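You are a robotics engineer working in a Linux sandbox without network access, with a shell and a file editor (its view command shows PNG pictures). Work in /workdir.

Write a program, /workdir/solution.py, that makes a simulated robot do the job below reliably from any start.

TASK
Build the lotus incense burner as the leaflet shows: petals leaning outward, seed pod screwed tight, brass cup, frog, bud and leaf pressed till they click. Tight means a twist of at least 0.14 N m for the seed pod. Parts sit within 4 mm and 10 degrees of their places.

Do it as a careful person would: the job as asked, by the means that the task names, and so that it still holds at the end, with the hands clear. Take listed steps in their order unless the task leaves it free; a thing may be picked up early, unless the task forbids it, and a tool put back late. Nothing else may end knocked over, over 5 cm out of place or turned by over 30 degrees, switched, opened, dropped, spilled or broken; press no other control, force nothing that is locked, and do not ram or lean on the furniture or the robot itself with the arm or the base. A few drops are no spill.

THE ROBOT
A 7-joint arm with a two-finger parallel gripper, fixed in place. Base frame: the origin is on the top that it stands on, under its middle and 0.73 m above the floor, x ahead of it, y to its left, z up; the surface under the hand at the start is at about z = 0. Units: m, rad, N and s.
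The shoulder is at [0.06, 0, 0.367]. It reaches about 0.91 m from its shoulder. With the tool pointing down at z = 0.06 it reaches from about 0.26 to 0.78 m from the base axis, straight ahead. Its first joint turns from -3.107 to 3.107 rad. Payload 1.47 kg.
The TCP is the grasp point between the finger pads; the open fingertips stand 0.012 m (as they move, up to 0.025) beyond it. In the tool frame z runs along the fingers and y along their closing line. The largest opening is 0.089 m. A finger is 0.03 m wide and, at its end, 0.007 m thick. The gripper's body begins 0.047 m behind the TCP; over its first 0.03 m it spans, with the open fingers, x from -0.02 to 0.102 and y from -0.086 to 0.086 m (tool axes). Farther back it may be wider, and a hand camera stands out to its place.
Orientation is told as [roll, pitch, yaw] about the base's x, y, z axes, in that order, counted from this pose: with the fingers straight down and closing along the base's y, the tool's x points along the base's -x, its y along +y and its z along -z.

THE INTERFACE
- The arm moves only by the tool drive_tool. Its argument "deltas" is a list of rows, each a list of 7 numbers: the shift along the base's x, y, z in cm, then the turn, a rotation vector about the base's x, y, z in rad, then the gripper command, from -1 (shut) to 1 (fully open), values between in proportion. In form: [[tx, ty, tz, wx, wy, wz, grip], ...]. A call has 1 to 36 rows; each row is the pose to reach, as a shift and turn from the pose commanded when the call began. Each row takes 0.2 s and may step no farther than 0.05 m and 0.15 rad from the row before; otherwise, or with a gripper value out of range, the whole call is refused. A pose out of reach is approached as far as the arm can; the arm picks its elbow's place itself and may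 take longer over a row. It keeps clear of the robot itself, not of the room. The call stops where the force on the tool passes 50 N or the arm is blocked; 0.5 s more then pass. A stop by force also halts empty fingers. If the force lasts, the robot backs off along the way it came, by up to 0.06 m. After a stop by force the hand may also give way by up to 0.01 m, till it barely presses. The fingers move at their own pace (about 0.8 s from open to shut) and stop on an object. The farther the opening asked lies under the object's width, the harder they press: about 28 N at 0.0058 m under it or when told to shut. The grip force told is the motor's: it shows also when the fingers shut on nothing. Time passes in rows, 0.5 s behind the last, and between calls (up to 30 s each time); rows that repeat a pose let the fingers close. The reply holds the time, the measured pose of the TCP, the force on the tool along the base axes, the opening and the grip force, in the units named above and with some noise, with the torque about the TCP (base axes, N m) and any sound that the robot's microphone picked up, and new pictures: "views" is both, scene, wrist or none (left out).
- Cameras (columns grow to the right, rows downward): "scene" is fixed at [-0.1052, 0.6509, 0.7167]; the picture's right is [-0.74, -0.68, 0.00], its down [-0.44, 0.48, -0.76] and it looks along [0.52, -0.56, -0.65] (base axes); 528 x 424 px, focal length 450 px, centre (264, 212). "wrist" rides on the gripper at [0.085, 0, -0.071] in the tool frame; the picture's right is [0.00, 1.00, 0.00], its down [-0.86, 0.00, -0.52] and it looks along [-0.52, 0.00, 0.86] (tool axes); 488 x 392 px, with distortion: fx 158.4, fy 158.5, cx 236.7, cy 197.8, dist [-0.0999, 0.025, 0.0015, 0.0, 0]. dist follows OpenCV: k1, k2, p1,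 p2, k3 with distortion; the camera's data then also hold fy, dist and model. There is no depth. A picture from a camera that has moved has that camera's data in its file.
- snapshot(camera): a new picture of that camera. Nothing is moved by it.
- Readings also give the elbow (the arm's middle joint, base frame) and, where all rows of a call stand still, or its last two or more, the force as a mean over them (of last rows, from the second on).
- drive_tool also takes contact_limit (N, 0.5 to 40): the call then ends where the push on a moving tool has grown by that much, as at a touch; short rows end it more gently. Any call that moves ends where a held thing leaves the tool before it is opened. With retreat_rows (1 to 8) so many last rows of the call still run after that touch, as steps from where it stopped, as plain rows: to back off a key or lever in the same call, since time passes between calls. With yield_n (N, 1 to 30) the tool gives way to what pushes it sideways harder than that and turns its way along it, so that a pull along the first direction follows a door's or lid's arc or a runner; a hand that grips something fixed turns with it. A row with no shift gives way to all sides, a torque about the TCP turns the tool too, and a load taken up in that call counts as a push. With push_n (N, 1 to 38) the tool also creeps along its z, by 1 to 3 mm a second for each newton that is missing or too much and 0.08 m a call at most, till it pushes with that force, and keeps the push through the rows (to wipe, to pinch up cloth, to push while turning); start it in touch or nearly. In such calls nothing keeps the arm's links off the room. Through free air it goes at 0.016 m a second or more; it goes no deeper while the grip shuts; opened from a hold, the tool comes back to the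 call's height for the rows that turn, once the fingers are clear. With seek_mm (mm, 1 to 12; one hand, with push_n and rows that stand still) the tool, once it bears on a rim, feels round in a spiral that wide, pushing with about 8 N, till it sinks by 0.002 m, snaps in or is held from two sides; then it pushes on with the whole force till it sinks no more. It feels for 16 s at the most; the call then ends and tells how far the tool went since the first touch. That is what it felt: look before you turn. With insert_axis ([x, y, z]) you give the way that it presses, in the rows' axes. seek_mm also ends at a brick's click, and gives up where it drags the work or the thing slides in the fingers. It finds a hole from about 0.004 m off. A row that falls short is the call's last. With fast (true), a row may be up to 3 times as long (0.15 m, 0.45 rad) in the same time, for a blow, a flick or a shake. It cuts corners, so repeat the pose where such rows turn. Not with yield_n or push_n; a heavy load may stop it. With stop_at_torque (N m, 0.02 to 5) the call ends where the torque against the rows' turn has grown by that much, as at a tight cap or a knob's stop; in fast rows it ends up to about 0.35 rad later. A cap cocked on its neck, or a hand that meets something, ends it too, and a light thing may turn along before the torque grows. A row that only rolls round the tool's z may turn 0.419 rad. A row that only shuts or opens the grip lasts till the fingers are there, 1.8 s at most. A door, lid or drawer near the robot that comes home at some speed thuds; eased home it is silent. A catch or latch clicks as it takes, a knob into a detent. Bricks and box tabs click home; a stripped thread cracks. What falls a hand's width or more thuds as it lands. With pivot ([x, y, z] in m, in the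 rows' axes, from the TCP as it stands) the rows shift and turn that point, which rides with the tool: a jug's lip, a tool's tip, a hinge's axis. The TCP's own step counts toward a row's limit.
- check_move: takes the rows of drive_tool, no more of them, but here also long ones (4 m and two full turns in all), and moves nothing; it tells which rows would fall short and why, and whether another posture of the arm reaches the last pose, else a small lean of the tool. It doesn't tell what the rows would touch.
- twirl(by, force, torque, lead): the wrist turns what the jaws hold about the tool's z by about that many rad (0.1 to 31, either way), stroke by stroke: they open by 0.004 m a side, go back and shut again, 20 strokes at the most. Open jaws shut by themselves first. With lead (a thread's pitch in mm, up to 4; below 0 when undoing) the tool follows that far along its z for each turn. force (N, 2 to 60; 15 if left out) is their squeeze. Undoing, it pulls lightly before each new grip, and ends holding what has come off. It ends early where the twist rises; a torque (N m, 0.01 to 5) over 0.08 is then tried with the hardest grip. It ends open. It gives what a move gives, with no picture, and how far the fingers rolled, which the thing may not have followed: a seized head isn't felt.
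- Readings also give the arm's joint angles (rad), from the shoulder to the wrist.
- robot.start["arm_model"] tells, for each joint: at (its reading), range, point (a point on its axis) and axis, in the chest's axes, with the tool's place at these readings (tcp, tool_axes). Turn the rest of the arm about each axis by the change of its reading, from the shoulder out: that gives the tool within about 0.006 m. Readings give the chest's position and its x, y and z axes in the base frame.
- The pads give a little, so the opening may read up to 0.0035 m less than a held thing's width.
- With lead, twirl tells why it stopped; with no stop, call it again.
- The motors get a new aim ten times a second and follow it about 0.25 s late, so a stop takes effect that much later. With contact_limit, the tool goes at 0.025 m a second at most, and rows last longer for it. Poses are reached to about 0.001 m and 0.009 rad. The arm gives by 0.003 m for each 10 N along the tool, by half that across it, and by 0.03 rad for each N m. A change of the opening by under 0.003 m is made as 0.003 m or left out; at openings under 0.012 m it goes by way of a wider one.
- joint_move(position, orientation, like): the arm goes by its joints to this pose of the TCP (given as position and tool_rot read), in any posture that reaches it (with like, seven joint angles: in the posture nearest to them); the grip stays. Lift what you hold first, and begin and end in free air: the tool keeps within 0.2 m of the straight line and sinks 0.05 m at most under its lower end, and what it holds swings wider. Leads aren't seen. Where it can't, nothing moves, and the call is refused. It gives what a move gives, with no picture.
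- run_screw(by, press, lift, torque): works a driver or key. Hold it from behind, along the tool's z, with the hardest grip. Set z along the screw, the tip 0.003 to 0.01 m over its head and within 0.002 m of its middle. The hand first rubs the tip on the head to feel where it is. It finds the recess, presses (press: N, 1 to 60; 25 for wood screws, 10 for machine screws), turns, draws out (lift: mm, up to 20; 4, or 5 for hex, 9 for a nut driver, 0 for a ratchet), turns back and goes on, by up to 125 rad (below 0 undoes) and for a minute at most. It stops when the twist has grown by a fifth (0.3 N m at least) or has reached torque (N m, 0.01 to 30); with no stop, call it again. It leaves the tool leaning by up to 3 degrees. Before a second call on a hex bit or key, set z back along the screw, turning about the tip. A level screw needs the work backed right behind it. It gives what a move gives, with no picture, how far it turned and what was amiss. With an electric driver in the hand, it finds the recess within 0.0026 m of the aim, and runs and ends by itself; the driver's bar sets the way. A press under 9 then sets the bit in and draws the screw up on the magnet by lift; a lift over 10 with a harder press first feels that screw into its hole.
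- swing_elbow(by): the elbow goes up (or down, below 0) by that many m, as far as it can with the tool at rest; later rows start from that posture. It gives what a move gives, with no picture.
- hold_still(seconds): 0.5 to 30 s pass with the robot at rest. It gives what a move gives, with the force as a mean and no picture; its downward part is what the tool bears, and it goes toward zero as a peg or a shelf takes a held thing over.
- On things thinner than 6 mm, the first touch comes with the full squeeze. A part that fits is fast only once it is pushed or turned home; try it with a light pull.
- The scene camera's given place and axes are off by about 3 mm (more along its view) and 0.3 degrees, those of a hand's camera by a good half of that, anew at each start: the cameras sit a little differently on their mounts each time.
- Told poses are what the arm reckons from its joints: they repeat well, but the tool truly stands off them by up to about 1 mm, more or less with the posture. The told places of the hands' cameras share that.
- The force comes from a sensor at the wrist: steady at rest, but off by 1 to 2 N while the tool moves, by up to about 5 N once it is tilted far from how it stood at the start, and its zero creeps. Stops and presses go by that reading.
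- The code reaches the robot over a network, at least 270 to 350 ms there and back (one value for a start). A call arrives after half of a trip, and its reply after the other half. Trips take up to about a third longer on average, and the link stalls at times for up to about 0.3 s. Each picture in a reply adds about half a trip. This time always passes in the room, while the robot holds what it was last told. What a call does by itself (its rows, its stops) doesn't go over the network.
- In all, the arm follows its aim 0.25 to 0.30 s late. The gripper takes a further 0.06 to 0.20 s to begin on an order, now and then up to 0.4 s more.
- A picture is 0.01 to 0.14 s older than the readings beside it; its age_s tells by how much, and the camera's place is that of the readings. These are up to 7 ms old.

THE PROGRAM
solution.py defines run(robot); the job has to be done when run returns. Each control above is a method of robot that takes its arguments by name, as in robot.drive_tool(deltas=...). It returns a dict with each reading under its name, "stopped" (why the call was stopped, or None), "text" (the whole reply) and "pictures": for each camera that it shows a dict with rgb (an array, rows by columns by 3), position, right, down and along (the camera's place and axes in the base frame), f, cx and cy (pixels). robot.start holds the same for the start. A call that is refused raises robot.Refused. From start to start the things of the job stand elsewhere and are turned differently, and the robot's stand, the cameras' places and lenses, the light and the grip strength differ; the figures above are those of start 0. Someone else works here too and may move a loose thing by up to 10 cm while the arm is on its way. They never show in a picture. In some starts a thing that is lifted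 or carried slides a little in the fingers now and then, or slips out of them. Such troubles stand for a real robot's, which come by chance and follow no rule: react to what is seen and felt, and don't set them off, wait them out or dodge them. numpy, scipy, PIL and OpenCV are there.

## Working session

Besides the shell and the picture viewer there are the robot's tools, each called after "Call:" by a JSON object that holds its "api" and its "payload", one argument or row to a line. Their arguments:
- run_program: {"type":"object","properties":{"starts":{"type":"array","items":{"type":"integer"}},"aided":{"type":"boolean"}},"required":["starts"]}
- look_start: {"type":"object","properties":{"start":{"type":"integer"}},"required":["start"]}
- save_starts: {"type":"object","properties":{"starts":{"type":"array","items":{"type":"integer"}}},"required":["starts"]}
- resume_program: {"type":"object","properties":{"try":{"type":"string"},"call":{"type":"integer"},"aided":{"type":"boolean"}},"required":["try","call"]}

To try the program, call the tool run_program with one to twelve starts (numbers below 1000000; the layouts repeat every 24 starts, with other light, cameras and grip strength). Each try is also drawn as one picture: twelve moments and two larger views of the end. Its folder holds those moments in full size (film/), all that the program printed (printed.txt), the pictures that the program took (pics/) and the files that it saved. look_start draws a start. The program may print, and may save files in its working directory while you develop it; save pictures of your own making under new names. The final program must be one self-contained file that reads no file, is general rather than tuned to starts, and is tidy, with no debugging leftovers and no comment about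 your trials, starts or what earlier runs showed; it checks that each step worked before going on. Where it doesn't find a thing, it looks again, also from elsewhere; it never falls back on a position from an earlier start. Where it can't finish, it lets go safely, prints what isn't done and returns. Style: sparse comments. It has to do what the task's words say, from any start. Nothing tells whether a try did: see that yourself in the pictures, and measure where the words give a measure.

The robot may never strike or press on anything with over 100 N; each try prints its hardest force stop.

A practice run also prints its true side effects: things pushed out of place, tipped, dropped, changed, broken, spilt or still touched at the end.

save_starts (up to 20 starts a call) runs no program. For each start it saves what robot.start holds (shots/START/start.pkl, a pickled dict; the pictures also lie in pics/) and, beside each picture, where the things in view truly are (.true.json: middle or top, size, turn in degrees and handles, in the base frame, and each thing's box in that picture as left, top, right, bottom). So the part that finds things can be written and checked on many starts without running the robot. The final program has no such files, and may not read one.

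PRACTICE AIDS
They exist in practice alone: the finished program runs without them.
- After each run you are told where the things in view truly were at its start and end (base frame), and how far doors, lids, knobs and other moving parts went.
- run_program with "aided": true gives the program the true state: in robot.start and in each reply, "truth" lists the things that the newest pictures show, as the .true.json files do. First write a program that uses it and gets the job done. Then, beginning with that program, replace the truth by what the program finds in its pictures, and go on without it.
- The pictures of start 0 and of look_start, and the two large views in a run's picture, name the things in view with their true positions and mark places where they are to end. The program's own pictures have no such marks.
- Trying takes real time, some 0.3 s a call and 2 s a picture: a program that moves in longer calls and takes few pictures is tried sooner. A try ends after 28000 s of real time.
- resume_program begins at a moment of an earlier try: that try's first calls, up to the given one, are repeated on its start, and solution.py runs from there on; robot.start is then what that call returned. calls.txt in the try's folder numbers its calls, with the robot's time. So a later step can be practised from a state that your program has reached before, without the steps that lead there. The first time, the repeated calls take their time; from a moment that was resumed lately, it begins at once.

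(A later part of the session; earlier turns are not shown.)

```bash
cd /workdir && cat src/70_plan.py src/75_scout.py
```

```text
# ---------------------------------------------------------------- choosing grips

def lead_in(T):
    """The poses by way of which the hand comes to T: raised, then drawn back."""
    back = T @ shift(0, 0, -0.04)
    return shift(0.045 * UP) @ back, back


def squared_up(kind, T, across=None):
    """A round part's pose, spun so that its y lies level, or along that line."""
    if not kind.round or (across is None and abs(T[2, 2]) > 0.97):
        return T
    return T @ yawed(heading(T[:3, :3].T @ (np.cross(UP, T[:3, 2]) if across is None else across)) - np.pi / 2)


class Grips:
    """All ways to hold a kind of part: turns of the hand about the hold, each with a choice of spots on the pads."""

    def __init__(self, kind, hold, width):
        self.kind, self.hold, self.width = kind, hold, width
        by_tab = hold[2] < 0
        spins = np.arange(0, 360, 20) * DEG if kind.spins else np.array([0.0])
        leans = (np.arange(0, 181, 7.5) if kind.spins else np.arange(-120, 121, 6) + 180 * by_tab) * DEG
        spin, self.lean, side = lattice(spins, leans, (0, np.pi)).T
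        self.turns = shift(self.hold) @ yawed(spin) @ pitched(self.lean) @ yawed(side) @ frame(TOOL_DOWN, (0, 0, 0))
        self.spins = len(spins) if kind.round else 1
        across, depth = lattice((0, 8, -8) if kind.spins else (0, 4, -4, 7, -7, 10, -10, 11, -11),
                                (2.5, 3.2, 4, 5, 6, 8, 11, 14)).T
        self.offsets = np.c_[across * MM, 0 * across, depth * MM - fingertip(self.width)]
        self.cost = 0.012 * np.maximum(9 - depth, 0) ** 2 + 0.003 * np.abs(across)
        self.cost += (0.15 if kind.spins else 0.05) * np.maximum(np.abs(across) - 6, 0)
        self.turn_cost = 0.3 * np.abs(self.lean - np.pi * by_tab)
        if not kind.spins and not by_tab:
            eye = unit(put(self.turns, [CAMERA[:3, 3] - (0, 0, 0.015)])[:, 0] - kind.hold)
            self.turn_cost += np.exp(-(np.arccos(eye @ unit(kind.shape.meshes[0][-1, 0])) / (22 * DEG)) ** 2)
        self.wide = min(self.width + 9 * MM, WIDEST)
        self.taking, self.leaving = HandField(self.width, self.wide), HandField(self.width, self.width + 3 * MM)
        points, opened = kind.shape.points, HandField(self.wide, self.wide)
        side = np.abs(points[:, 1]) if not kind.spins else norm(points[:, :2], axis=1)
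        wider = points[side > width / 2 + 1.5 * MM]
        own = [np.minimum(opened.room(put(inv(T), points), self.offsets), self.taking.room(put(inv(T), wider), self.offsets))
               for T in self.turns[:2 * len(leans)]]
        self.fits = np.tile(np.array(own) > 2.5 * MM, (len(spins), 1))

    def only(self, in_tool):
        """The one grip in which a part is held."""
        one = copy(self)
        one.turns = yawed(np.arange(self.spins) * 20 * DEG) @ inv(squared_up(self.kind, in_tool, np.eye(3)[1]))
        one.lean = np.maximum(np.pi - tilt_of(one.turns) - 10 * DEG, 0)
        one.offsets, one.cost, one.turn_cost = np.zeros((1, 3)), np.zeros(1), np.zeros(self.spins)
        one.fits = np.ones((self.spins, 1), bool)
        return one

    def within(self, lean):
        return (np.abs(self.lean) <= lean + 1e-6)[:len(self.turns) // self.spins, None]

    def costs(self, T, space, near, field, allowed):
        """For the part at T the cost of each allowed grip, infinite where it can't be had, and the arm's postures."""
        poses, allowed = T @ self.turns, allowed & self.fits
        costs, postures = np.full(self.fits.shape, np.inf), np.zeros((len(poses), 7))
        i = np.flatnonzero(allowed.any(1) & (poses[:, 2, 2] < -0.2))
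        if len(i):
            room, floor = space.hand_room(poses[i], self.offsets, field)
            free = allowed[i] & (room > 0.9 * MM) & (floor > -0.5 * MM)
            cost = 150 * np.maximum(6 * MM - room, 0) + 700 * np.maximum(2 * MM - room, 0)
            costs[i] = np.where(free, cost + 100 * np.maximum(3 * MM - floor, 0), np.inf)
            i = i[free.any(1)]
        if len(i):
            poses = poses[i] @ pose(at=self.offsets[(costs[i] + self.cost).argmin(1)])
            postures[i], cost = space.approaches(poses, lead_in(poses)[0], near)
            cost += self.turn_cost[i] / 2 + 1.2 * space.hides(put(T, self.hold), poses)
            if field is self.leaving:
                cost += 50 * np.maximum(0.57 - unit(put(poses, [CAMERA[:3, 3]])[:, 0] - T[:3, 3])[:, 2], 0) ** 2
            costs[i] += cost[:, None]
        return costs, postures


class Options:
    """The grips that can be had on a part at one pose; a round part's spin is left free."""

    def __init__(self, grips, T, space, near, field, allowed=True):
        self.grips, self.T = grips, squared_up(grips.kind, T)
        allowed = np.broadcast_to(allowed, (len(grips.turns) // grips.spins, len(grips.offsets)))
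        costs, self.postures = grips.costs(self.T, space, near, field, np.tile(allowed, (grips.spins, 1)))
        costs = costs.reshape(-1, *allowed.shape)
        self.costs, self.turn = costs.min(0), costs.argmin(0) * len(allowed) + np.arange(len(allowed))[:, None]
        self.open = np.isfinite(self.costs)

    def reach(self, grip):
        """The tool's pose in that grip, and the arm's posture on the way there."""
        turn = self.turn[grip]
        return self.T @ self.grips.turns[turn] @ shift(self.grips.offsets[grip[1]]), self.postures[turn]


class Plan:
    """A grip that takes a part to a site, from where it is or else from the hand."""

    def __init__(self, take, leave, site, extra):
        costs = leave.costs + leave.grips.cost + (take.costs if take else 0)
        grip = np.unravel_index(costs.argmin(), costs.shape)
        self.cost, self.site, self.grips = costs.min() + extra, site, leave.grips
        self.take, self.leave = take and take.reach(grip), leave.reach(grip)


def cheapest(plans):
    return min(plans, key=lambda plan: plan.cost)


class Planner:
    """Finds the next move of a part toward the dish: straight there, into a rack for a new grip, or to a free spot."""

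    def __init__(self, clutter, step, part, near):
        self.world, self.space, self.step, self.part, self.near = clutter.world, clutter.space(part), step, part, near
        self.kind, self.grips = part.kind, step.grips[0]
        self.ends = self.endings(self.grips)
        self.stands = None

    def taking(self, grips, T, allowed=True):
        return Options(grips, T, self.space, self.near, grips.taking, allowed)

    def leaving(self, grips, T, allowed=True):
        return Options(grips, T, self.space, self.near, grips.leaving, allowed)

    def endings(self, grips):
        return [self.leaving(grips, site.T, grips.within(self.step.lean)) for site in self.step.sites]

    def direct(self, take, ends):
        """The best move into the dish, where the hardest seats come first."""
        return cheapest(Plan(take, end, site, -1.3 * min(best.costs.min(), 5))
                        for end, best, site in zip(ends, self.ends, self.step.sites))

    def is_free(self, T):
        points = put(T, thinned(self.kind.shape.points, 5 * MM))
        points = points[points[:, 2] > self.world.ground(points) + 8 * MM]
        return self.space.others.query(points)[0].min() > 7 * MM

    def holders(self):
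        """The free slots or holes of the racks that take the part, each with the cost of going on from there."""
        if self.stands is None:
            seats = {(PINK_PETAL, PINK_RACK): PINK_SLOTS, (WHITE_PETAL, WHITE_RACK): WHITE_SLOTS}
            sites = [Site(rack, seat @ yawed(turn), TAB) for rack in self.world.racks
                     for seat in seats.get((self.kind, rack.shape), []) for turn in (0, np.pi)]
            sites += [Site(rack, shift(np.multiply((*hole, 3), MM)), 17 * MM) for rack in self.world.racks
                      for shape, hole in ((PINK_RACK, PINK_HOLE), (WHITE_RACK, WHITE_HOLE))
                      if rack.shape is shape and self.kind in (BUD, LEAF)]
            others = [put(T, shape.points) for shape, T in self.world.covers(self.part)]
            ending, self.stands = np.any([end.open for end in self.ends], 0), []
            for site in sites:
                if self.is_free(site.T) and all(norm((p - site.T[:3, 3]) * LEVEL, axis=1).min() > 0.011 for p in others):
                    onward = self.direct(self.taking(self.grips, site.T, ending), self.ends).cost + 1.5
                    if np.isfinite(onward):
                        self.stands.append((site, self.leaving(self.grips, site.T), onward))
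        return self.stands

    def short_way(self, take):
        """The best move to the dish or a rack."""
        return cheapest([self.direct(take, self.ends)]
                        + [Plan(take, stand, site, onward) for site, stand, onward in self.holders()])

    def room(self, places, above):
        """The level distance of the places from all that rises over that height."""
        things = np.vstack([self.space.rough, self.space.fine])
        return cKDTree(things[(things[:, 2] > above) & (things[:, 2] < 0.12)] * LEVEL).query(places * LEVEL)[0]

    def spots(self, count):
        """Roomy flat places between the things of the job."""
        world, size = self.world, self.kind.shape.size
        side = np.arange(-0.5, 0.5, 0.015)
        places = lattice(side, side, [0]) + world.dish.T[:3, 3] * LEVEL
        places = places[(world.outside(places) < -0.02) & (norm(places - world.dish.T[:3, 3], axis=1) > 0.14)]
        places[:, 2] = world.ground(places)
        ring = places[:, None] + polar(np.arange(12) * np.pi / 6, size + 0.012)
        places = places[(world.ground(ring) == places[:, 2:]).all(1) & world.in_reach(places)]
        room = np.where(places[:, 2] > 0, self.room(places, RACK_TOP + MM), self.room(places, 2 * MM))
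        merit = np.minimum(room, 0.1) - 0.3 * np.abs(norm(places - world.chain.foot, axis=1) - 0.42)
        chosen = []
        for i in np.argsort(-merit):
            if room[i] > size + 0.01 and all(norm(places[i] - other) > 0.07 for other in chosen):
                chosen.append(places[i])
        return chosen[:count]

    def restings(self, grips, take):
        """Plans that set the part down elsewhere; a petal may also be left to tip over onto its back."""
        kind, found = self.kind, []
        ways = [[(tilt, tilt)] for tilt in kind.lies]
        if not kind.spins:
            ways[0] += [(tilt * DEG, kind.lies[0]) for tilt in (40, 95, 20, 110, 8, 120, 130)]
        for spot in self.spots(4) if take is None or take.open.any() else []:
            for way in ways:
                for turn in np.arange(0, 1 if kind.round and abs(np.sin(way[0][0])) < 0.1 else 360, 40) * DEG:
                    at = shift(spot) @ yawed(turn)
                    for left, rest in way:
                        site = Site(None, at @ kind.resting(left, 1.5 * MM), 0)
                        plan = Plan(take, self.leaving(grips, site.T, take.open if take else True), site, left != rest)
                        if np.isfinite(plan.cost):
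                            again = [self.taking(other, at @ kind.resting(rest)) for other in self.step.grips]
                            longer = min(options.costs.min() for options in again) + 12 + 4 * abs(rest)
                            plan.cost += 2 + min(self.short_way(again[0]).cost, longer)
                            found.append(plan)
                            break
            if any(plan.cost < 9 for plan in found):
                break
        return found

    def plan(self):
        """The best next move for the part from where it is."""
        take = self.taking(self.grips, self.part.T)
        best = self.direct(take, self.ends)
        if best.cost > 2 and take.open.any():
            best = self.short_way(take)
        for grips in self.step.grips:
            if best.cost > 7:
                best = cheapest([best, *self.restings(grips, self.taking(grips, self.part.T))])
        return best if np.isfinite(best.cost) else None

    def replan(self, grips, in_tool):
        """The best next move for the part as it is held."""
        grips = grips.only(in_tool)
        best = self.direct(None, self.endings(grips))
        if best.cost > 1:
            best = cheapest([best] + [Plan(None, self.leaving(grips, site.T), site, onward)
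                                      for site, _, onward in self.holders()])
        if best.cost > 7:
            best = cheapest([best, *self.restings(grips, None)])
        return best if np.isfinite(best.cost) else None

    def drag(self):
        """How the shut fingers can draw a hemmed-in part into the open: tool pose, posture and shift."""
        world, heart, foot = self.world, self.part.heart, self.world.chain.foot
        points = put(self.part.T, thinned(self.kind.shape.points, 4 * MM))
        floor = world.ground(points).min()
        touch = heart * LEVEL + points[norm((points - heart) * LEVEL, axis=1) < 0.012, 2].max() * UP
        shifts = polar(np.arange(0, 360, 15)[:, None] * DEG, np.arange(0, 0.056, 0.005))
        room = self.room(points + shifts[..., None, :], floor + 6 * MM).min(-1)
        merit = np.minimum(room, 0.03) - 0.1 * np.abs(norm(heart + shifts - foot, axis=-1) - 0.42)
        merit -= np.maximum(world.outside(heart + shifts), 0)
        merit[np.logical_or.accumulate(room < np.minimum(room[:, :1] - MM, 4 * MM), axis=1)] = -1
        shifts, merit = shifts[:, 3:].reshape(-1, 3), merit[:, 3:].ravel()
        for pull in shifts[np.argsort(-merit)[:(merit > -1).sum():4]][:6]:
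            reach = self.reach_down(touch, 0, 30, pull)
            if reach:
                return *reach, pull
        return None

    def reach_down(self, point, opening, lean, onward):
        """The handiest tool pose with the fingertips at the point and room to go onward, and its posture."""
        turns = yawed(np.arange(0, 360, 15) * DEG)[:, None] @ pitched(np.arange(-lean, lean + 1, 10) * DEG)
        turns, field = turns.reshape(-1, 4, 4), HandField(opening, opening)
        poses = shift(point) @ turns @ frame(TOOL_DOWN, (0, 0, 0)) @ shift(0, 0, -fingertip(opening))
        postures, costs = self.space.approaches(poses, lead_in(poses)[0], self.near)
        room = np.min([self.space.hand_room(shift(share * onward) @ poses, np.zeros((1, 3)), field)[0][:, 0]
                       for share in (0, 0.5, 1)], 0)
        costs = np.where(room > 2 * MM, costs + 8 * tilt_of(turns) + 200 * np.maximum(0.01 - room, 0), np.inf)
        return (poses[costs.argmin()], postures[costs.argmin()]) if np.isfinite(costs.min()) else None


# ---------------------------------------------------------------- looking about

class Scout:
    """Takes the camera about and keeps the world up to date."""

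    def __init__(self, hand):
        self.hand, self.lens = hand, Lens()
        self.world, self.clutter = World(hand.chain, self.lens), None

    def picture(self, reply=None):
        reply = reply or self.hand.drive([self.hand.aim], views='wrist')
        return View(reply['pictures']['wrist'], self.lens, self.hand.width)

    def look(self, target, eyes, space):
        return [self.picture()] if self.hand.face(target, eyes, space) else []

    def look_down(self, spot, height, space):
        out = (spot - self.hand.chain.foot) * LEVEL
        eye = self.hand.chain.foot + unit(out) * np.clip(norm(out), 0.28, 0.6) + height * UP
        return self.look(spot, eye, space) or self.look(spot, eye - 0.08 * unit(out) + 0.04 * UP, space)

    def look_round(self, target, space, turn=0.0):
        """Two close views from opposite sides."""
        out = heading(target - self.hand.chain.foot) + turn
        views = []
        for side in (1, -1):
            for angles, radius, height in (((70, 90, 110), 0.11, 0.22), ((50, 90, 130, 155), 0.11, 0.28)):
                view = self.look(target, target + polar(out + side * np.multiply(angles, DEG), radius, height), space)
                if view:
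                    views += view
                    break
        return views

    def sweep(self, spots, height, space):
        """Views down on the spots, which are given as seen from the dish toward the wall."""
        world, foot = self.world, self.hand.chain.foot
        spots = put(shift(world.dish.T[:3, 3]) @ yawed(heading(world.wall[:3, 0])), [(*spot, 0) for spot in spots])
        spots = spots[np.argsort(heading(spots - foot))][::1 if self.hand.q[0] < 0 else -1]
        return [view for spot in spots if 0.2 < norm(spot - foot) < 0.9 for view in self.look_down(spot, height, space)]

    def balance(self, views):
        self.lens.light = table_colour(views)
        for view in views:
            view.cache.clear()

    def survey(self):
        world, foot, space = self.world, self.hand.chain.foot, Space(self.hand.chain)
        views, T = [], None
        for angle in (0, 50, -50, 100, -100, 25, -25):
            views += self.look_down(foot + polar(angle * DEG, 0.32), 0.42, space)
            if views:
                self.balance(views)
                T = world.find_dish(views, foot, 0.6)
            if T is not None:
                break
        else:
            raise Setback('the dish is nowhere to be seen')
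        world.dish = Fixture(DISH, HUB, T)
        for angle, radius in ((40, 0.42), (0, 0.4), (-40, 0.42)):
            views += self.look_down(foot + polar(heading(T[:3, 3] - foot) + angle * DEG, radius), 0.41, space)
        self.balance(views)
        world.calibrate(views)
        world.find_leaflet(views)
        self.clutter = Clutter(world)
        space = self.clutter.space()
        views += self.sweep([(-0.16, 0.24), (-0.16, -0.24), (0.14, 0.3), (0.14, -0.3), (-0.12, 0.48), (-0.12, -0.48),
                             (0.18, 0.5), (0.18, -0.5)], 0.37, space)
        views += self.look_round(T[:3, 3] + 0.04 * UP, space)
        self.balance(views)
        world.calibrate(views)
        world.find_leaflet(views)
        world.racks = world.find_racks(views)
        for kind, count in ((POD, 1), (BUD, 1), (LEAF, 1), (FROG, 1), (PINK_PETAL, 5), (WHITE_PETAL, 5), (CUP, 1),
                            (CONE, 1)):
            world.discover(kind, views, count)
            for view in views:
                view.cache.clear()
        self.clutter = Clutter(world)
        self.clutter.carve(views)
        return views

    def search_for(self, kind, near=None):
        """Looks for a missing part: about the place where it was lost, then all over, from other places each time."""
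        world = self.world
        for attempt in range(-2 if near is not None else 0, 3):
            space = self.clutter.space()
            if attempt < 0:
                views = self.look_round(near * LEVEL + 0.05 * UP, space, attempt + 2)
                views += self.look_down(near * LEVEL, 0.34, space)
                found = views and world.discover(kind, views, 1, near, 0.25)
            else:
                spots = lattice((-0.2, 0.14), (-0.5, -0.28, 0, 0.28, 0.5)) + world.random.uniform(-0.07, 0.07, (10, 2))
                views = self.sweep(spots, world.random.uniform(0.3, 0.38), space)
                found = views and world.discover(kind, views, 1)
            if found:
                self.clutter.carve(views)
                return
        raise Setback(f'the {kind.name} is nowhere to be seen')

    def find_again(self, fixture):
        world = self.world
        views = self.look_round(fixture.T[:3, 3] + 0.08 * UP, self.clutter.space())
        if fixture is world.dish:
            T = world.find_dish(views, fixture.T[:3, 3], 0.2)
        else:
            T = next((rack.T for rack in world.find_racks(views) if rack.shape is fixture.shape), None)
        if T is not None:
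            world.move_fixture(fixture, T)

    def see_fixture(self, fixture, views, wide=False):
        doubt = spread(fixture.T, (4 if wide else 1) * MM, 1 * MM, 0.002, 0.03 if wide else 0.006)
        T, _, support = fit(fixture.edges, fixture.T, doubt, views, (5, 3, 2, 1.5) if wide else (2, 1.5),
                            self.world.covers(), slack=(0.02 if len(views) == 1 else 0.25) * MM)
        if support > 0.35:
            self.world.move_fixture(fixture, T)
        return support > 0.35

    def update(self, part, views):
        """Finds a loose part anew in the views; if it isn't about where it was, the world forgets it."""
        world = self.world
        seen = world.refine(part.kind, part.T, spread(part.T, 3 * MM, 1 * MM, 0.05, 0.15), views, (3, 3, 2, 1.5), part)
        if seen.merit < 0.8:
            seen = world.search(part.kind, part.heart, views, 3 * MM, part.T, part)
        if seen.merit < 0.5 and seen.support < 0.62:
            world.parts.remove(part)
            world.discover(part.kind, views, 1, part.heart, 0.16)
            return False
        part.T, part.merit, part.site = seen.T, seen.merit, None
        return True

    def inspect(self, part):
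        """Looks closely at a part and its neighbours; returns the views."""
        world, place = self.world, part.heart
        views = self.look_round(place, self.clutter.space(), 0.5 * (part.troubles - 1))
        if not views:
            raise Setback(f'no view of the {part.kind.name}')
        if not self.update(part, views):
            raise Setback(f'the {part.kind.name} is not where it was')
        for other in world.loose():
            if other is not part and norm(other.heart - place) < 0.1 and len(nearest_views(views, other.heart, 2)) > 1:
                self.update(other, views)
        self.clutter.carve(views)
        return views

    def measure(self, part, site, views):
        """Where the views show a part that was left at a site, or None."""
        self.see_fixture(site.fixture, views, True)
        T = site.home
        seen = self.world.refine(part.kind, T, spread(T, 1.5 * MM, 2 * MM, 0.07, 0.07), views, (4, 3, 2, 1.5), part)
        return seen.T if seen.support > 0.45 else None
```

```bash
cd /workdir && cat src/80_skills.py src/90_run.py
```

```text
# ---------------------------------------------------------------- handling

class Held:
    """A part in the fingers, with its pose as the camera and as the tool have it."""

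    def __init__(self, part, grips):
        self.part, self.grips = part, grips
        self.in_camera = self.in_tool = self.support = self.planned = None


class Worker:
    def __init__(self, robot):
        self.robot, self.hand = robot, Hand(robot)
        self.scout = Scout(self.hand)
        self.world, self.held, self.tool = self.scout.world, None, None

    def confirm(self, part, hold, views):
        """Checks in the last of the views that the part is still there; tells how far its hold has shifted."""
        before, doubt = part.T, spread(part.T, 1.5 * MM, 1 * MM, 0.04, 0.06)
        seen = self.world.refine(part.kind, before, doubt, views[-1:], (4, 3, 2), part)
        if seen.merit < 0.35 and seen.support < 0.45:
            raise Setback(f'the {part.kind.name} has moved')
        part.T = self.world.refine(part.kind, before, doubt, views, (3, 2, 1.5), part).T
        return shift(put(part.T, hold) - put(before, hold))

    def go(self, goal, speed, limit=5.0, **options):
        """A move on which nothing is to be touched."""
        reply = self.hand.move(goal, speed, contact_limit=limit, **options)
        self.check_grip()
        if gap(self.hand.at, goal)[0] > 3 * MM:
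            raise Setback('the hand met something' if reply['stopped'] else 'the arm fell short')
        return reply

    def has_slipped(self):
        return self.held and self.hand.width < max(self.held.grips.width - 9 * MM, 4 * MM)

    def check_grip(self):
        if self.has_slipped():
            raise Setback(f'the {self.held.part.kind.name} slipped out')

    def approach(self, part, hold, views, T, posture, opening):
        """Takes the hand to just before T, watching the part on the way; returns T as the part then lies."""
        hand, scout = self.hand, self.scout
        raised, back = lead_in(T)
        hand.travel(raised, posture, scout.clutter.space())
        if not hand.can_move(back, T):
            raise Setback('the grip is out of reach')
        hand.grip(opening)
        views.append(scout.picture())
        T = self.confirm(part, hold, views) @ T
        views.append(scout.picture(self.go(lead_in(T)[1], 0.025, views='wrist')))
        return self.confirm(part, hold, views) @ T

    def pick(self, part, plan, views):
        hand, scout, grips = self.hand, self.scout, plan.grips
        self.come_down(self.approach(part, grips.hold, views, *plan.take, grips.wide), grips)
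        views.append(scout.picture())
        self.confirm(part, grips.hold, views)
        held = Held(part, grips)
        held.in_camera, held.in_tool = inv(views[-1].T) @ part.T, inv(hand.at) @ part.T
        hand.grip(max(grips.width - 12 * MM, 0))
        if abs(hand.width - grips.width + 0.7 * MM) > 3 * MM:
            self.let_go(grips.wide - hand.width)
            raise Setback(f'the fingers did not close on the {part.kind.name}')
        self.held, hand.load = held, put(held.in_tool, thinned(part.kind.shape.hull, 12 * MM))
        self.go(shift(0.022 * (part.T[:3, 2] if tilt_of(part.T) < 0.15 else UP)) @ hand.aim, 0.025, 15)
        self.see_held(scout.picture(hand.move(shift(0.04 * UP) @ hand.aim, 0.05, views='wrist')))

    def come_down(self, T, grips):
        """Goes to the grip; fingertips that have to get near the ground feel for it first."""
        hand = self.hand
        corners = put(T, grips.taking.corners)
        floor = (corners[:, 2] - self.world.ground(corners)).min()
        self.go(shift(max(3.5 * MM - floor, 0) * UP) @ T, 0.02, 3)
        if floor < 2.5 * MM:
            stopped = hand.move(shift(-(floor + 4 * MM) * UP) @ T, 0.004, contact_limit=2)['stopped']
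            growth = (fingertip(grips.width) - fingertip(hand.width)) * -T[2, 2]
            hand.move(shift((max(floor, 0.2 * MM) + growth) * UP) @ hand.at if stopped else T)

    def drag(self, part, views, T, posture, pull):
        """Draws a lying part along the top under the shut fingertips."""
        hand = self.hand
        T = self.approach(part, part.kind.heart, views, T, posture, 0)
        self.go(shift(6 * MM * UP) @ T, 0.02, 3)
        if hand.move(shift(-0.012 * UP) @ T, 0.005, contact_limit=3)['stopped']:
            hand.drive(hand.line(shift(pull) @ hand.aim, 0.02), push_n=4, contact_limit=8)
            part.T, hand.aim = shift((hand.at - T)[:3, 3] * LEVEL) @ part.T, hand.at
        hand.move(lead_in(hand.aim)[0], 0.05)

    def see_held(self, view):
        """Measures the held part, which may have slid or swung between the pads."""
        self.check_grip()
        held, part, hand = self.held, self.held.part, self.hand

        def measure(T, sizes, reaches):
            axes = np.kron(np.eye(2), T[:3, :3].T @ hand.at[:3, :3])
            axes[:3] += np.cross(held.grips.hold, np.eye(3)).T @ axes[3:]
            return self.world.refine(part.kind, T, axes @ np.diag(np.square(sizes)) @ axes.T, [view], reaches, part)

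        T, fresh = view.T @ held.in_camera, held.support is None
        loose = np.array([1 * MM, 1.5 * MM, 1 * MM, 0.05, 0.06, 0.05])
        seen = measure(T, loose, (5, 3, 2, 1.5)) if fresh else measure(T, loose * (0.5, 0.2, 0.5, 0.2, 0.5, 0.2), (3, 2, 1.5))
        if seen.support < (0.6 if fresh else 0.85 * held.support):
            hold, axes = put(T, held.grips.hold), hand.at[:3, :3]
            slides = lattice((0, -5 * MM, 5 * MM), [0], (0, -4 * MM, 4 * MM, 8 * MM)) @ axes.T
            tries = [measure(shift(slide) @ about(hold, swing * axes[:, 1]) @ T, 2 * loose, (6, 4, 3, 2))
                     for slide in slides for swing in (0, -0.3, 0.3)]
            best = max(tries, key=lambda other: other.support - 10 * norm(put(other.T, held.grips.hold) - hold))
            if best.support > max(seen.support + 0.12, 0.5):
                seen, fresh = best, True
        part.T, held.in_tool = seen.T, inv(hand.at) @ seen.T
        hand.load = put(held.in_tool, thinned(part.kind.shape.hull, 12 * MM))
        if fresh or gap(seen.T, T)[1] > 2.5 * DEG:
            held.in_camera, held.support = inv(view.T) @ seen.T, seen.support

    def observe(self, site, reply=None, wide=False):
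        """Measures held part and fixture in one picture; tells how high the part is over its seat."""
        held, view = self.held, self.scout.picture(reply)
        self.see_held(view)
        if site.fixture and not self.scout.see_fixture(site.fixture, [view], wide) and wide:
            self.scout.find_again(site.fixture)
            raise Setback('the dish or rack is not where it was')
        off = norm(put(held.in_tool, [(0, 0, 0), held.grips.hold]) - held.planned, axis=1)
        if site.fixture and (off > (9 * MM + 0.1 * norm(held.grips.hold), 5 * MM)).any():
            raise Setback(f'the {held.part.kind.name} slid in the fingers')
        return put(inv(site.T), held.part.T[:3, 3])[2]

    def steer(self, goal):
        """The tool pose that takes the held part to the goal; a round part keeps its spin."""
        part = self.held.part
        if part.kind.round:
            goal = goal @ yawed(rotvec(inv(goal) @ part.T)[2])
        return goal @ inv(part.T) @ self.hand.aim

    def bring(self, site, tool, posture):
        """Carries the held part to just over the site."""
        hand, held = self.hand, self.held
        held.planned = put(inv(tool) @ site.T, [(0, 0, 0), held.grips.hold])
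        hand.travel(shift(0.08 * UP) @ tool, posture, self.scout.clutter.space(held.part))
        self.observe(site, wide=True)
        if not hand.can_move(self.steer(site.T)):
            raise Setback('the place is out of reach')
        for height, speed in ((0.022, 0.025), (0.004, 0.02))[:2 if site.fixture else 1]:
            self.observe(site, self.go(self.steer(shift((site.depth + height) * UP) @ site.T), speed, views='wrist'))

    def push(self, site, far, force):
        """Pushes the held part toward its seat, up to that force; tells how high it is then."""
        goal = shift(-(far + 0.45 * MM * force) * site.T[:3, 2]) @ self.hand.aim
        return self.observe(site, self.hand.move(goal, 0.005, contact_limit=force, views='wrist'))

    def insert(self, site, is_in):
        """Lowers the held part into the opening, trying round about where it meets the rim."""
        hand, axis = self.hand, site.T[:3, 2]
        across = unit(hand.at[:3, 1] * LEVEL)
        for attempt in range(16):
            x, y, _ = polar(2.4 * attempt, np.sqrt(max(attempt - 2, 0)) * MM)
            aside = 0.7 * x * np.cross(UP, across) + 0.4 * y * across
            hand.move(self.steer(shift(aside + (site.depth + 2.5 * MM) * axis) @ site.T), 0.02)
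            height = self.push(site, site.depth + 3 * MM, 3)
            for force, entered in ((5, 0.7 * MM), (9, 3 * MM)):
                while height < site.depth - entered:
                    before, height = height, self.push(site, max(height, 0) + 1 * MM, force)
                    if height > before - 0.7 * MM:
                        break
                if is_in(inv(site.T) @ self.held.part.T):
                    return
            lift = shift(max(site.depth + 3 * MM - height, 2 * MM) * axis)
            self.observe(site, hand.move(lift @ hand.aim, 0.02, contact_limit=12, views='wrist'))
        raise Setback(f'the {self.held.part.kind.name} does not go in')

    def reach_down(self, planner, views, point, opening, lean):
        """Takes the fingertips to just before a point of the planner's part; returns the tool pose there."""
        reach = planner.reach_down(put(planner.part.T, point), opening, lean, -8 * MM * UP)
        if reach is None:
            raise Setback(f'no way down to the {planner.kind.name}')
        self.tool = reach[0]
        return self.approach(planner.part, point, views, *reach, opening)

    def screw(self, planner, views):
        """Turns the pod tight on its stud."""
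        hand = self.hand
        T = self.reach_down(planner, views, 24 * MM * UP, planner.grips.wide, 0)
        self.go(shift((self.world.dish.T - T)[:3, 3] * LEVEL) @ T, 0.02, 3)
        try:
            for _ in range(5):
                reply = hand.call(self.robot.twirl, by=9, force=20, torque=TWIST, lead=2)
                hand.aim, hand.opening = hand.at, hand.width
                if 'torque asked for' in reply['text']:
                    return
            raise Setback('the seed pod does not come tight')
        finally:
            self.let_go(6 * MM)

    def press(self, planner, views):
        """Presses a part with the shut fingertips till it clicks."""
        hand, part = self.hand, planner.part
        points = part.kind.shape.points
        top = points[norm(points * LEVEL, axis=1) < 0.01, 2].max() * UP
        T = self.reach_down(planner, views, top, 0, 30 * (part.kind is not CUP))
        self.go(shift((5 * MM + 0.015 * np.sin(np.pi - tilt_of(T))) * UP) @ T, 0.02, 3)
        hand.move(shift(-0.01 * UP) @ T, 0.005, contact_limit=3)
        leaning = part.T[:3, :3] @ top * LEVEL
        if norm(leaning) > 3 * MM:
            hand.move(shift(-leaning - 1 * MM * UP) @ hand.aim, 0.008, contact_limit=10)
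        for force in (14, 26, 40):
            if hand.clicks == planner.step.clicks:
                hand.move(shift(-(8 + 0.4 * force) * MM * UP) @ hand.aim, 0.005, contact_limit=force)
        hand.move(shift(0.015 * UP) @ hand.aim, 0.02)
        hand.move(lead_in(hand.aim)[0], 0.05)
        if hand.clicks == planner.step.clicks:
            raise Setback(f'the {part.kind.name} does not click')

    def let_go(self, spare):
        """Opens the fingers and draws back; returns the view from there."""
        hand = self.hand
        self.held, hand.load = None, np.zeros((0, 3))
        hand.grip(min(max(hand.opening, hand.width + spare), WIDEST))
        hand.move(hand.aim @ shift(0, 0, -0.03), 0.025)
        return self.scout.picture(hand.move(shift(0.04 * UP) @ hand.aim @ shift(0, 0, -0.02), views='wrist'))

    def lay_down(self, goal):
        hand, held = self.hand, self.held
        hand.move(shift(6 * MM * UP) @ goal, 0.02, contact_limit=3)
        hand.move(shift(-4 * MM * UP) @ goal, 0.005, contact_limit=2.5)
        held.part.T = hand.at @ held.in_tool
        return self.let_go(8 * MM)


# ---------------------------------------------------------------- the job

TWIST = 0.19
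# Kind, seats in the dish, depth of the fit, fall from the fingers, greatest lean of the hand, what makes it fast.
STEPS = ((POD, [shift(0, 0, 41 * MM)], 14, 0, 10, Worker.screw),
         (CUP, [shift(0, 0, 76 * MM)], 6, 0, 25, Worker.press),
         (PINK_PETAL, PINK_SEATS, 13, 0, 70, None),
         (WHITE_PETAL, WHITE_SEATS, 13, 0, 70, None),
         (FROG, [shift(np.multiply((*PEG, 10.5), MM)) @ yawed(np.pi)], 9.5, 0, 33, Worker.press),
         (BUD, [shift(np.multiply((*PINK_SOCKET, 12), MM))], 13, 0, 33, Worker.press),
         (LEAF, [shift(np.multiply((*GREEN_SOCKET, 12), MM))], 13, 0, 33, Worker.press),
         (CONE, [shift(0, 0, 79 * MM)], 9.5, 6.5, 33, None))


def is_sunk(T):
    return T[2, 3] < 3 * MM


class Step:
    """One step of the leaflet; sites are the seats that are still empty, clicks those heard before it."""

    def __init__(self, dish, clicks, kind, seats, depth, fall, lean, fasten):
        self.kind, self.clicks, self.lean, self.fasten = kind, clicks, lean * DEG, fasten
        self.sites = [Site(dish, seat, depth * MM, fall * MM) for seat in seats]
        self.grips = [Grips(kind, *hold) for hold in kind.holds]
        self.loose = {POD: 7, CUP: 7, FROG: 7.5, BUD: 10, LEAF: 10}.get(kind, 3) * MM

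    def is_in(self, T):
        """Whether a held part, at that pose against its site, may be let go."""
        return T[2, 3] < self.loose and (self.kind is not CUP or norm(T[:2, 3]) < 0.7 * MM)

    def site_at(self, T):
        """The empty site at which a part in that pose sits, or is ready to be made fast."""
        for site in self.sites if T is not None else []:
            off = inv(site.home) @ T
            if (norm(off[:2, 3]) < 2.5 * MM and -3 * MM < off[2, 3] < self.loose + bool(self.fasten) * MM
                    and tilt_of(off) < (18 if self.fasten else 8) * DEG
                    and (self.kind.round or abs(heading(off[:3, 0])) < 7 * DEG)):
                return site
        return None


class Job(Worker):
    def choose(self, step):
        """The handiest part for the step."""
        world = self.world
        if len(world.loose(step.kind)) < len(step.sites):
            try:
                self.scout.search_for(step.kind)
            except Setback:
                if not world.loose(step.kind):
                    raise
        return min(world.loose(step.kind),
                   key=lambda p: (not step.site_at(p.T), p.troubles, p.merit < 0.6, tilt_of(p.T) > 0.2, -p.merit))

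    def take(self, step):
        """Picks up a part and returns the plan for it, unless it has to be freed first or is at its site already."""
        part = self.choose(step)
        part.troubles += 1
        views = self.scout.inspect(part)
        planner, site = Planner(self.scout.clutter, step, part, self.hand.q), step.site_at(part.T)
        if site and (part.troubles % 4 or step.kind is POD):
            if step.fasten and self.hand.clicks == step.clicks:
                step.fasten(self, planner, views)
            return self.tick(step, part, site)
        plan = planner.plan()
        if plan is None or plan.cost > 9:
            if any(other.troubles < part.troubles for other in self.world.loose(step.kind)):
                return None
            drag = (plan is None or plan.cost > 20) and tilt_of(part.T) > 0.2 and planner.drag()
            if drag:
                self.tool = drag[0]
                return self.drag(part, views, *drag)
        if plan is None:
            raise Setback(f'no grip on the {part.kind.name}')
        self.tool = plan.take[0]
        self.pick(part, plan, views)
        return plan

    def tick(self, step, part, site):
        part.site, part.T = site, site.home
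        step.sites.remove(site)

    def advance(self, step):
        """Takes one part one move on toward the dish."""
        world, scout, self.tool = self.world, self.scout, None
        if self.held:
            self.see_held(scout.picture())
            plan = Planner(scout.clutter, step, self.held.part, self.hand.q).replan(self.held.grips, self.held.in_tool)
            if plan is None:
                return self.put_aside(step)
        else:
            plan = self.take(step)
            if plan is None:
                return
        part, site, self.tool = self.held.part, plan.site, plan.leave[0]
        self.bring(site, *plan.leave)
        if site.fixture is None:
            self.lay_down(self.steer(site.T))
            return self.find_fallen(part)
        final = site.fixture is world.dish
        self.insert(site, step.is_in if final else is_sunk)
        part.T, part.troubles = part.T if final and step.fasten else site.home, 0 if final else part.troubles - 1
        view = self.let_go((4.5 if final else 8) * MM)
        if not final:
            part.site = site
        elif not step.fasten and step.site_at(scout.measure(part, site, [view])) is site:
            self.tick(step, part, site)

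    def find_fallen(self, part):
        self.world.parts.remove(part)
        self.scout.search_for(part.kind, part.heart)

    def put_aside(self, step):
        """Sets the held part down on a free spot, whichever way up it is."""
        hand, held, scout = self.hand, self.held, self.scout
        space = scout.clutter.space(held.part)
        spots = Planner(scout.clutter, step, held.part, hand.q).spots(3)
        T = (shift(spots)[..., None, :, :] @ yawed(np.arange(0, 360, 30) * DEG)).reshape(-1, 4, 4) @ frame(TOOL_DOWN, (0, 0, 0))
        T = shift((max(hand.load[:, 2].max(), fingertip(hand.width)) + 0.08) * UP) @ T
        q, cost = space.postures(T, hand.q)
        hand.travel(T[cost.argmin()], q[cost.argmin()], space)
        self.lay_down(shift(-0.08 * UP) @ hand.aim)
        self.find_fallen(held.part)

    def recover(self):
        """Gets the hand clear, and looks for a part that has slipped out."""
        hand, held = self.hand, self.held
        hand.aim = hand.at
        if self.has_slipped():
            held.part.T, self.held, hand.load = hand.at @ held.in_tool, None, np.zeros((0, 3))
            hand.move(shift(0.05 * UP) @ hand.aim @ shift(0, 0, -0.02), 0.04)
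            return self.find_fallen(held.part)
        self.world.snags += [] if self.tool is None else [self.tool]
        if hand.at[2, 3] < 0.2:
            hand.move(hand.aim @ shift(0, 0, 0 if held else -0.03), 0.03)
            hand.move(shift(0.06 * UP) @ hand.aim, 0.03)

    def build(self):
        self.scout.survey()
        for row in STEPS:
            step = Step(self.world.dish, self.hand.clicks, *row)
            for _ in range(14 + 8 * len(step.sites)):
                try:
                    self.advance(step)
                except Setback as setback:
                    print(f'{step.kind.name}: {setback}')
                    with suppress(Setback):
                        self.recover()
                if not step.sites:
                    break
            else:
                raise Setback(f'the {step.kind.name} and the steps after it')


def run(robot):
    try:
        Job(robot).build()
    except Setback as setback:
        print(f'Not done: {setback}.')
```

```bash
cd /workdir && cat dev/env.py dev/build.sh dev/l.sh; cat dev/trace.py 2>/dev/null | head -120; ls dev
```

```text
import glob,os,sys
os.chdir('/workdir')
exec(compile(''.join(open(f).read() for f in sorted(glob.glob('src/*.py')))+open('dev/dbg.py').read(),'src','exec'))
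def grid(ims,c):
    ims=list(ims)
    while len(ims)%c: ims.append(np.zeros_like(ims[0]))
    return np.vstack([np.hstack(ims[i:i+c]) for i in range(0,len(ims),c)])
def show(ims,c,name='a'): cv2.imwrite(f'view/{name}.png',grid(ims,c)[:,:,::-1])
RUNS=sorted(glob.glob('runs/01[23]_start*'))
def dataset(d):
    lens=Lens(); recs=[load(f) for f in sorted(glob.glob(d+'/[0-9]*.rec'))]
    V=[View(r['pictures']['wrist'],lens,r['grip_width']) for r in recs]
    sv=[v for v,r in zip(V,recs) if 'target' not in r]; lens.light=table_colour(sv)
    near={}
    for v,r in zip(V,recs):
        if 'target' in r: near.setdefault((r['target']['name'],tuple(r['target']['centre'])),(r['target'],[]))[1].append(v)
    return lens,sv,list(near.values()),pickle.load(open(d+'/truth.pkl','rb'))
def truth_poses(t):
    K=KINDS[t['name']]; c=np.array(t['centre']); S=K.shape
    if 'petal' in t['name']: Rs=[yawed(t['yaw']*DEG)@pitched(t['tilt']*DEG)] if t['tilt']<100 else [yawed((t['yaw']+a)*DEG)@pitched(-t['tilt']*DEG) for a in range(0,360,10)]
    elif K is FROG: Rs=[yawed((t['yaw']-90)*DEG)]
    else: Rs=[yawed(a*DEG)@pitched(t['tilt']*DEG) for a in (range(0,360,10) if t['tilt']>10 else [0])]
    return K,[shift(c)@R@shift(-S.centre) for R in Rs]
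BYNAME={K.name:K for K in KINDS.values()}
def heightmap(W,pts,k=400):
    im=np.zeros((int(.9*k),int(1.5*k),3),'u1'); F=inv(shift(W.dish.T[:3,3])@yawed(heading(W.wall[:3,0])))
    def px(p): q=put(F,p); return np.c_[(.75-q[:,1])*k,(.45-q[:,0])*k].astype(int)
    pts=pts[np.argsort(pts[:,2])]
    cols=cv2.applyColorMap(np.clip(pts[:,2:]/.17*255,0,255).astype('u1'),cv2.COLORMAP_JET)[:,0,::-1]
    for p,c in zip(px(pts),cols): cv2.circle(im,tuple(map(int,p)),2,tuple(map(int,c)),-1)
    for sh,T in W.covers()+[(f.shape,f.T) for f in [W.dish,*W.racks]]+[(LEAFLET,W.leaflet),(PLATE,np.eye(4))]:
        cv2.polylines(im,[cv2.convexHull(px(put(T,sh.hull)).astype('i4'))],True,(255,255,255))
    cv2.circle(im,tuple(map(int,px(W.chain.foot[None])[0])),int(.066*k),(255,0,255))
    return im
def state(d,tag='survey'):
    s=pickle.load(open(f'{d}/{tag}.state','rb')); lens=Lens(); lens.light,lens.correction=s['light'],s['corr']
    W=World(Chain(load(d+'/start.rec')),lens); W.dish=Fixture(DISH,HUB,s['dish']); W.leaflet,W.wall=s['leaflet'],s['wall']; lens.board=W.leaflet@pitched(28.5*DEG)
    W.racks=[Fixture(*[PINK_RACK if p else WHITE_RACK]*2,T) for p,T in s['racks']]
    for n,T,seat in s['parts']:
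        p=Part(BYNAME[n],T,.8,.8); W.parts.append(p)
        if seat is not False: p.site=Site(W.dish,seat,0)
    K=Clutter(W); K.points=s['clutter'].astype(float); W.q=s['q']
    return W,K
def view(d,n,lens):
    r=load(f'{d}/{int(n):03d}.rec'); v=View(r['pictures']['wrist'],lens,r['grip_width']); v.r=r
    v.tool=frame(Rotation.from_euler('xyz',r['tool_rot']).as_matrix()@TOOL_DOWN,r['position']); return v
#!/bin/bash
# no arg: final program; "t": traced program; other args: traced + tails
cd /workdir
if [ -z "$1" ]; then cat src/*.py > solution.py; else shift; cat src/*.py dev/dbg.py dev/trace.py "$@" > solution.py; fi
python -m py_compile solution.py && rm -rf __pycache__
#!/bin/bash
# l.sh 019/31 [from-pattern] [lines]: log without the observation lines
awk '!/^   #/ && !/fingers rolled: 9/' runs/${1/\//_start}/log.txt | awk -v p="${2:-.}" '$0~p{f=1} f' | head -${3:-70} | cut -c1-${W:-120}
def _trace():
    import traceback,resource
    n=[0]; LOG=open('log.txt','w'); OBS={}
    def log(*a): print(*a,file=LOG,flush=True)
    globals()['log']=log
    def wrap(cls,name,after=None,before=None,say=False):
        f=getattr(cls,name)
        def g(self,*a,**k):
            if before: before(self,*a,**k)
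            try: r=f(self,*a,**k)
            except Setback as e:
                if say: log(f'! #{n[0]-1} c{calls[0]}',name,e)
                raise
            if after: after(self,r,*a,**k)
            return r
        setattr(cls,name,g)
    pic0=Scout.picture; calls=[0]
    def pic(self,reply=None):
        reply=reply or self.hand.drive([self.hand.aim],views='wrist'); v=pic0(self,reply); v.n=n[0]; W=self.world
        keep(reply,f'{n[0]:03d}',light=self.lens.light,corr=self.lens.correction); n[0]+=1; return v
    Scout.picture=pic
    def state(S,tag):
        W=S.world; pickle.dump(dict(light=S.lens.light,corr=S.lens.correction,dish=W.dish.T,racks=[(r.shape is PINK_RACK,r.T) for r in W.racks],leaflet=W.leaflet,wall=W.wall,q=S.hand.q,snags=W.snags,
            parts=[(p.kind.name,p.T,W.is_built_in(p) and p.site.seat) for p in W.parts],clutter=S.clutter.points.astype('f2')),open(f'{tag}.state','wb'))
    def I(v,k=1000): return ','.join(f'{x*k:.0f}' for x in v)
    def F(v,k=1000): return ','.join(f'{x*k:.1f}' for x in v)
    def desc(T): return f'{I(T[:3,3])} t{tilt_of(T)/DEG:.0f} y{heading(T[:3,0])/DEG:.0f}'
    wrap(Scout,'survey',lambda S,r:(keep(S.hand.robot.start,'start'),state(S,'survey'),log('survey',S.hand.reply['t'],len(S.world.racks),' '.join(p.kind.name[:2]+f'{p.merit*100:.0f}/{tilt_of(p.T)/DEG:.0f}' for p in S.world.parts))))
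    wrap(Scout,'inspect',lambda S,r,p:(state(S,f'{n[0]:03d}'),log(f'#{n[0]} c{calls[0]} t{S.hand.reply["t"]:.0f} {p.kind.name} {desc(p.T)} m{p.merit:.2f} v{len(r)}')))
    wrap(Scout,'update',lambda S,r,p,v:r or log(f'! #{n[0]-1} forgot {p.kind.name} {desc(p.T)}'))
    wrap(Scout,'search_for',lambda S,r,k,near=None:log(f'  found #{n[0]-1}',desc(S.world.parts[-1].T),f'm{S.world.parts[-1].merit:.2f}'),say=True)
    def planned(P,r,*a):
        if r is None: log('! no plan',f'{time.process_time()-P.t0:.0f}s'); return
        L=inv(r.site.T)@r.leave[0]
        log(f'  {"re"*bool(a)}plan {r.cost:.1f}','dish' if r.site.fixture is P.world.dish else 'rack' if r.site.fixture else 'spot',desc(r.site.T),'lean',r.take and f'{180-tilt_of(r.take[0])/DEG:.0f}',f'{180-tilt_of(r.leave[0])/DEG:.0f} pad',I(put(inv(L),r.grips.hold)),'tab'*int(r.grips.hold[2]<0),'out' if L[0,0]>0 else 'in',f'{time.process_time()-P.t0:.0f}s')
    for nm in('plan','replan'): wrap(Planner,nm,planned,lambda P,*a:setattr(P,'t0',time.process_time()))
    wrap(Planner,'drag',lambda P,r:log('! drag',r and I(r[2])))
    wrap(Worker,'confirm',lambda K,r,p,h,v:log(f'  confirm #{v[-1].n}',F(r[:3,3])) if norm(r[:3,3])>.001 else 0)
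    wrap(Worker,'pick',lambda K,r,p,pl,v:log(f'  held #{n[0]-1} w{K.hand.width*1000:.1f} s{K.held.support:.2f}',F(put(K.held.in_tool,pl.grips.hold)),I(rotvec(K.held.in_tool@inv(K.was)),1/DEG)),lambda K,p,pl,v:setattr(K,'was',inv(pl.take[0])@p.T))
    def observed(K,r,site,*a,**k):
        p=K.held.part; R=inv(site.T)@p.T; low=(0,0,0) if p.kind.spins else (0,0,-TAB)
        OBS[n[0]-1]=(p.kind.name,p.T,site.T); pickle.dump(OBS,open('obs.pkl','wb'))
        log(f'   #{n[0]-1} h{r*1000:.1f}',F(put(R,low)[:2]),'r',F(rotvec(R)[:2 if p.kind.round else 3],1/DEG),f's{K.ss*100:.0f} f{K.fs*100:.0f} F',I(K.hand.force,1),f'L{K.lim}' if K.hand.reply['stopped'] else '')
    wrap(Worker,'observe',observed); wrap(Worker,'push',before=lambda K,s,f,force:setattr(Worker,'lim',force))
    fit0=fit; last=[0]
    def fit1(shape,*a,**k):
        r=fit0(shape,*a,**k); last[0]=r
        if shape in(HUB,PINK_RACK,WHITE_RACK): Worker.fs=r[2]
        else: Worker.ss=r[2]
        return r
    globals()['fit']=fit1; Worker.fs=Worker.ss=Worker.lim=0
    def seated(S,r,p,site,v):
        R=inv(site.home)@last[0][0]; log(f'  seated #{n[0]-1} s{last[0][2]:.2f}',F(R[:3,3]),'r',F(rotvec(R),1/DEG))
    wrap(Scout,'measure',seated)
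    def ticked(J,r,st,p,site): log(f'TICK {p.kind.name} #{n[0]-1} c{calls[0]} t{J.hand.reply["t"]:.0f}')
    wrap(Job,'tick',ticked)
    def reached(K,T,P,v,*a):
        R=inv(P.step.sites[0].home)@P.part.T; log(f'  down #{n[0]-1} lean {180-tilt_of(T)/DEG:.0f} part',F(R[:3,3]),'r',F(rotvec(R),1/DEG))
    wrap(Worker,'reach_down',reached)
    def driven(H,r,path,**k):
        if H.opening==0 and H.width<.002 and k.get('contact_limit') and r['stopped']: log('    press',k['contact_limit'],F(H.at[:3,3]-fingertip(0)*UP),'F',I(H.force,1))
    wrap(Hand,'drive',driven)
    def noted(H,r,reply):
        calls[0]+=1
        x=[l[:130] for l in extra(reply) if l and not l.startswith(('stopped in row','mean force','picture','wrist','scene','pics','age','strokes'))]
        if x and H.__dict__.get('aim') is not None: log('    ',*x)
    wrap(Hand,'note',noted); wrap(Hand,'can_move',lambda *a:calls.__setitem__(0,calls[0]+1))
    for nm in('advance','recover'): wrap(Job,nm,say=True)
    b0=Job.build
    def build(J):
        try: b0(J); log('DONE')
        except Setback: raise
        except Exception: log('! '+traceback.format_exc()); print(traceback.format_exc()[-300:])
        finally: log('end',J.hand.reply['t'],f'cpu {time.process_time():.0f} mem {resource.getrusage(0).ru_maxrss//1024}'); J.scout.clutter and state(J.scout,'end')
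    Job.build=build
    globals()['print']=lambda *a,**k:__import__('builtins').print(*a,**k) if k or not ': ' in str(a[0]) or 'Not' in str(a[0]) or 'Error' in str(a[0]) else None
_trace()
base.py
build.sh
cals.pkl
cam.py
colours.pkl
dbg.py
e_collect.py
e_late.py
e_peck.py
env.py
f_petal.py
f_round.py
f_round2.py
fit.py
fitdish.py
fitmodels.py
fitpetal.py
l.sh
lay.py
obs.py
petal2_p.cal
petal2_w.cal
petal3_p.cal
petal3_w.cal
petal4_w.cal
petal_p.cal
petal_w.cal
pics.py
sheet.py
src_v1
src_v2
t_cal.py
t_chain.py
t_col.py
t_find.py
t_lay.py
t_plan.py
trace.py
zoom.py
```

```bash
cd /workdir && dev/l.sh 019/34 "TICK bud" 150 | cut -c1-220
```

```text
TICK bud #88 c217 t544
#91 c221 t553 leaf 437,474,3 t74 y32 m0.70 v2
  plan 3.1 rack 378,-136,3 t0 y-0 lean 1 75 pad -0,-0,11  out 2s
  held #94 w52.7 s0.92 0.5,0.4,10.8 1,-0,-0
! #129 c288 advance the leaf does not go in
  replan 3.5 rack 383,514,3 t0 y-0 lean None 77 pad -0,1,13  in 3s
! #144 c316 advance the leaf slid in the fingers
  replan 3.9 rack 377,-135,2 t0 y-0 lean None 71 pad 0,-0,8  in 2s
! #183 c378 advance the leaf does not go in
  replan 4.3 rack 383,513,3 t0 y-0 lean None 72 pad -4,-1,10  out 2s
! #184 c382 advance the robot refuses (it found no way there; nothing moved)
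  replan 5.4 rack 378,-135,2 t0 y0 lean None 70 pad -5,-1,9  out 2s
! #220 c436 advance the leaf does not go in
  replan 5.9 rack 383,513,3 t0 y-0 lean None 71 pad -4,0,10  out 2s
! #221 c439 advance the robot refuses (it found no way there; nothing moved)
  replan 6.7 rack 378,-135,2 t0 y0 lean None 71 pad -4,0,10  in 2s
! #222 c443 advance the robot refuses (it found no way there; nothing moved)
  replan 3.7 spot 42,416,5 t74 y0 lean None 19 pad -4,0,10  out 6s
  found #229 40,416,3 t74 y0 m0.74
#232 c464 t995 leaf 40,415,3 t74 y-2 m0.74 v2
  plan 0.9 dish 410,242,11 t0 y4 lean 51 23 pad -0,-0,11  out 0s
  held #235 w52.7 s0.91 -0.5,-1.2,11.4 -0,0,0
#244 c491 t1056 leaf 414,243,10 t3 y-157 m0.65 v2
  plan 0.1 dish 410,241,12 t0 y4 lean 3 0 pad 0,0,11  out 1s
  held #247 w52.7 s0.66 0.3,0.6,10.0 0,-0,1
#257 c517 t1106 leaf 414,245,10 t3 y-156 m0.69 v2
  plan 0.1 dish 410,242,12 t0 y4 lean 3 0 pad 0,-0,11  out 1s
  held #260 w53.7 s0.71 -1.2,0.8,12.1 -3,-1,-1
#269 c542 t1157 leaf 414,246,10 t4 y-115 m0.64 v2
  plan 0.1 dish 409,242,12 t0 y4 lean 4 8 pad 0,0,11  out 1s
  held #272 w52.7 s0.67 0.4,0.6,10.2 -0,-2,-0
#288 c577 t1224 leaf 416,244,11 t4 y-135 m0.67 v2
  plan 0.1 dish 410,241,12 t0 y4 lean 3 8 pad 0,-0,11  out 1s
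  held #291 w52.7 s0.71 -0.9,0.2,11.5 0,-4,-0
#300 c602 t1274 leaf 414,245,9 t3 y-136 m0.64 v2
  plan 0.0 dish 410,241,12 t0 y4 lean 3 0 pad -0,0,11  out 1s
  held #303 w53.7 s0.59 -0.6,-0.2,10.7 2,-1,-0
! #338 c665 advance the leaf does not go in
  replan -0.1 dish 410,242,12 t0 y4 lean None 5 pad -1,0,10  out 0s
! #348 c682 advance the leaf slid in the fingers
  replan -0.3 dish 409,242,11 t0 y5 lean None 5 pad -4,0,19  out 0s
! #357 forgot leaf 410,243,15 t0 y166
! #357 c700 advance the leaf is not where it was
#360 c704 t1458 leaf 488,241,3 t67 y-91 m0.84 v2
  plan 4.8 spot 42,431,5 t74 y0 lean 8 19 pad 0,-0,19  out 10s
  held #363 w53.7 s0.81 0.8,-0.9,18.9 3,-0,-1
  found #369 41,430,3 t74 y2 m0.73
#372 c735 t1530 leaf 42,431,3 t74 y1 m0.74 v2
  plan 0.5 dish 410,242,12 t0 y5 lean 44 30 pad -0,0,11  out 0s
  held #375 w52.7 s0.81 -0.7,-0.5,10.8 1,1,1
#385 c762 t1590 leaf 412,241,8 t2 y-173 m0.65 v2
  plan 0.8 dish 410,241,12 t0 y4 lean 2 0 pad -0,0,11  out 1s
  confirm #386 0.3,-0.4,1.6
  confirm #387 -0.1,-0.0,1.2
  held #388 w53.0 s0.86 -0.2,0.2,9.8 1,0,1
#397 c787 t1641 leaf 412,246,12 t4 y-177 m0.67 v2
  plan 0.8 dish 409,241,12 t0 y5 lean 4 0 pad 0,-0,11  out 1s
  held #400 w53.7 s0.71 0.8,0.2,13.7 1,-6,-0
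#409 c812 t1691 leaf 416,245,11 t4 y-174 m0.69 v2
  plan 0.9 dish 410,241,12 t0 y5 lean 4 0 pad 0,-0,11  in 1s
  held #412 w53.0 s0.83 0.4,0.1,11.3 3,-1,1
end 1736.7 cpu 185 mem 333
```

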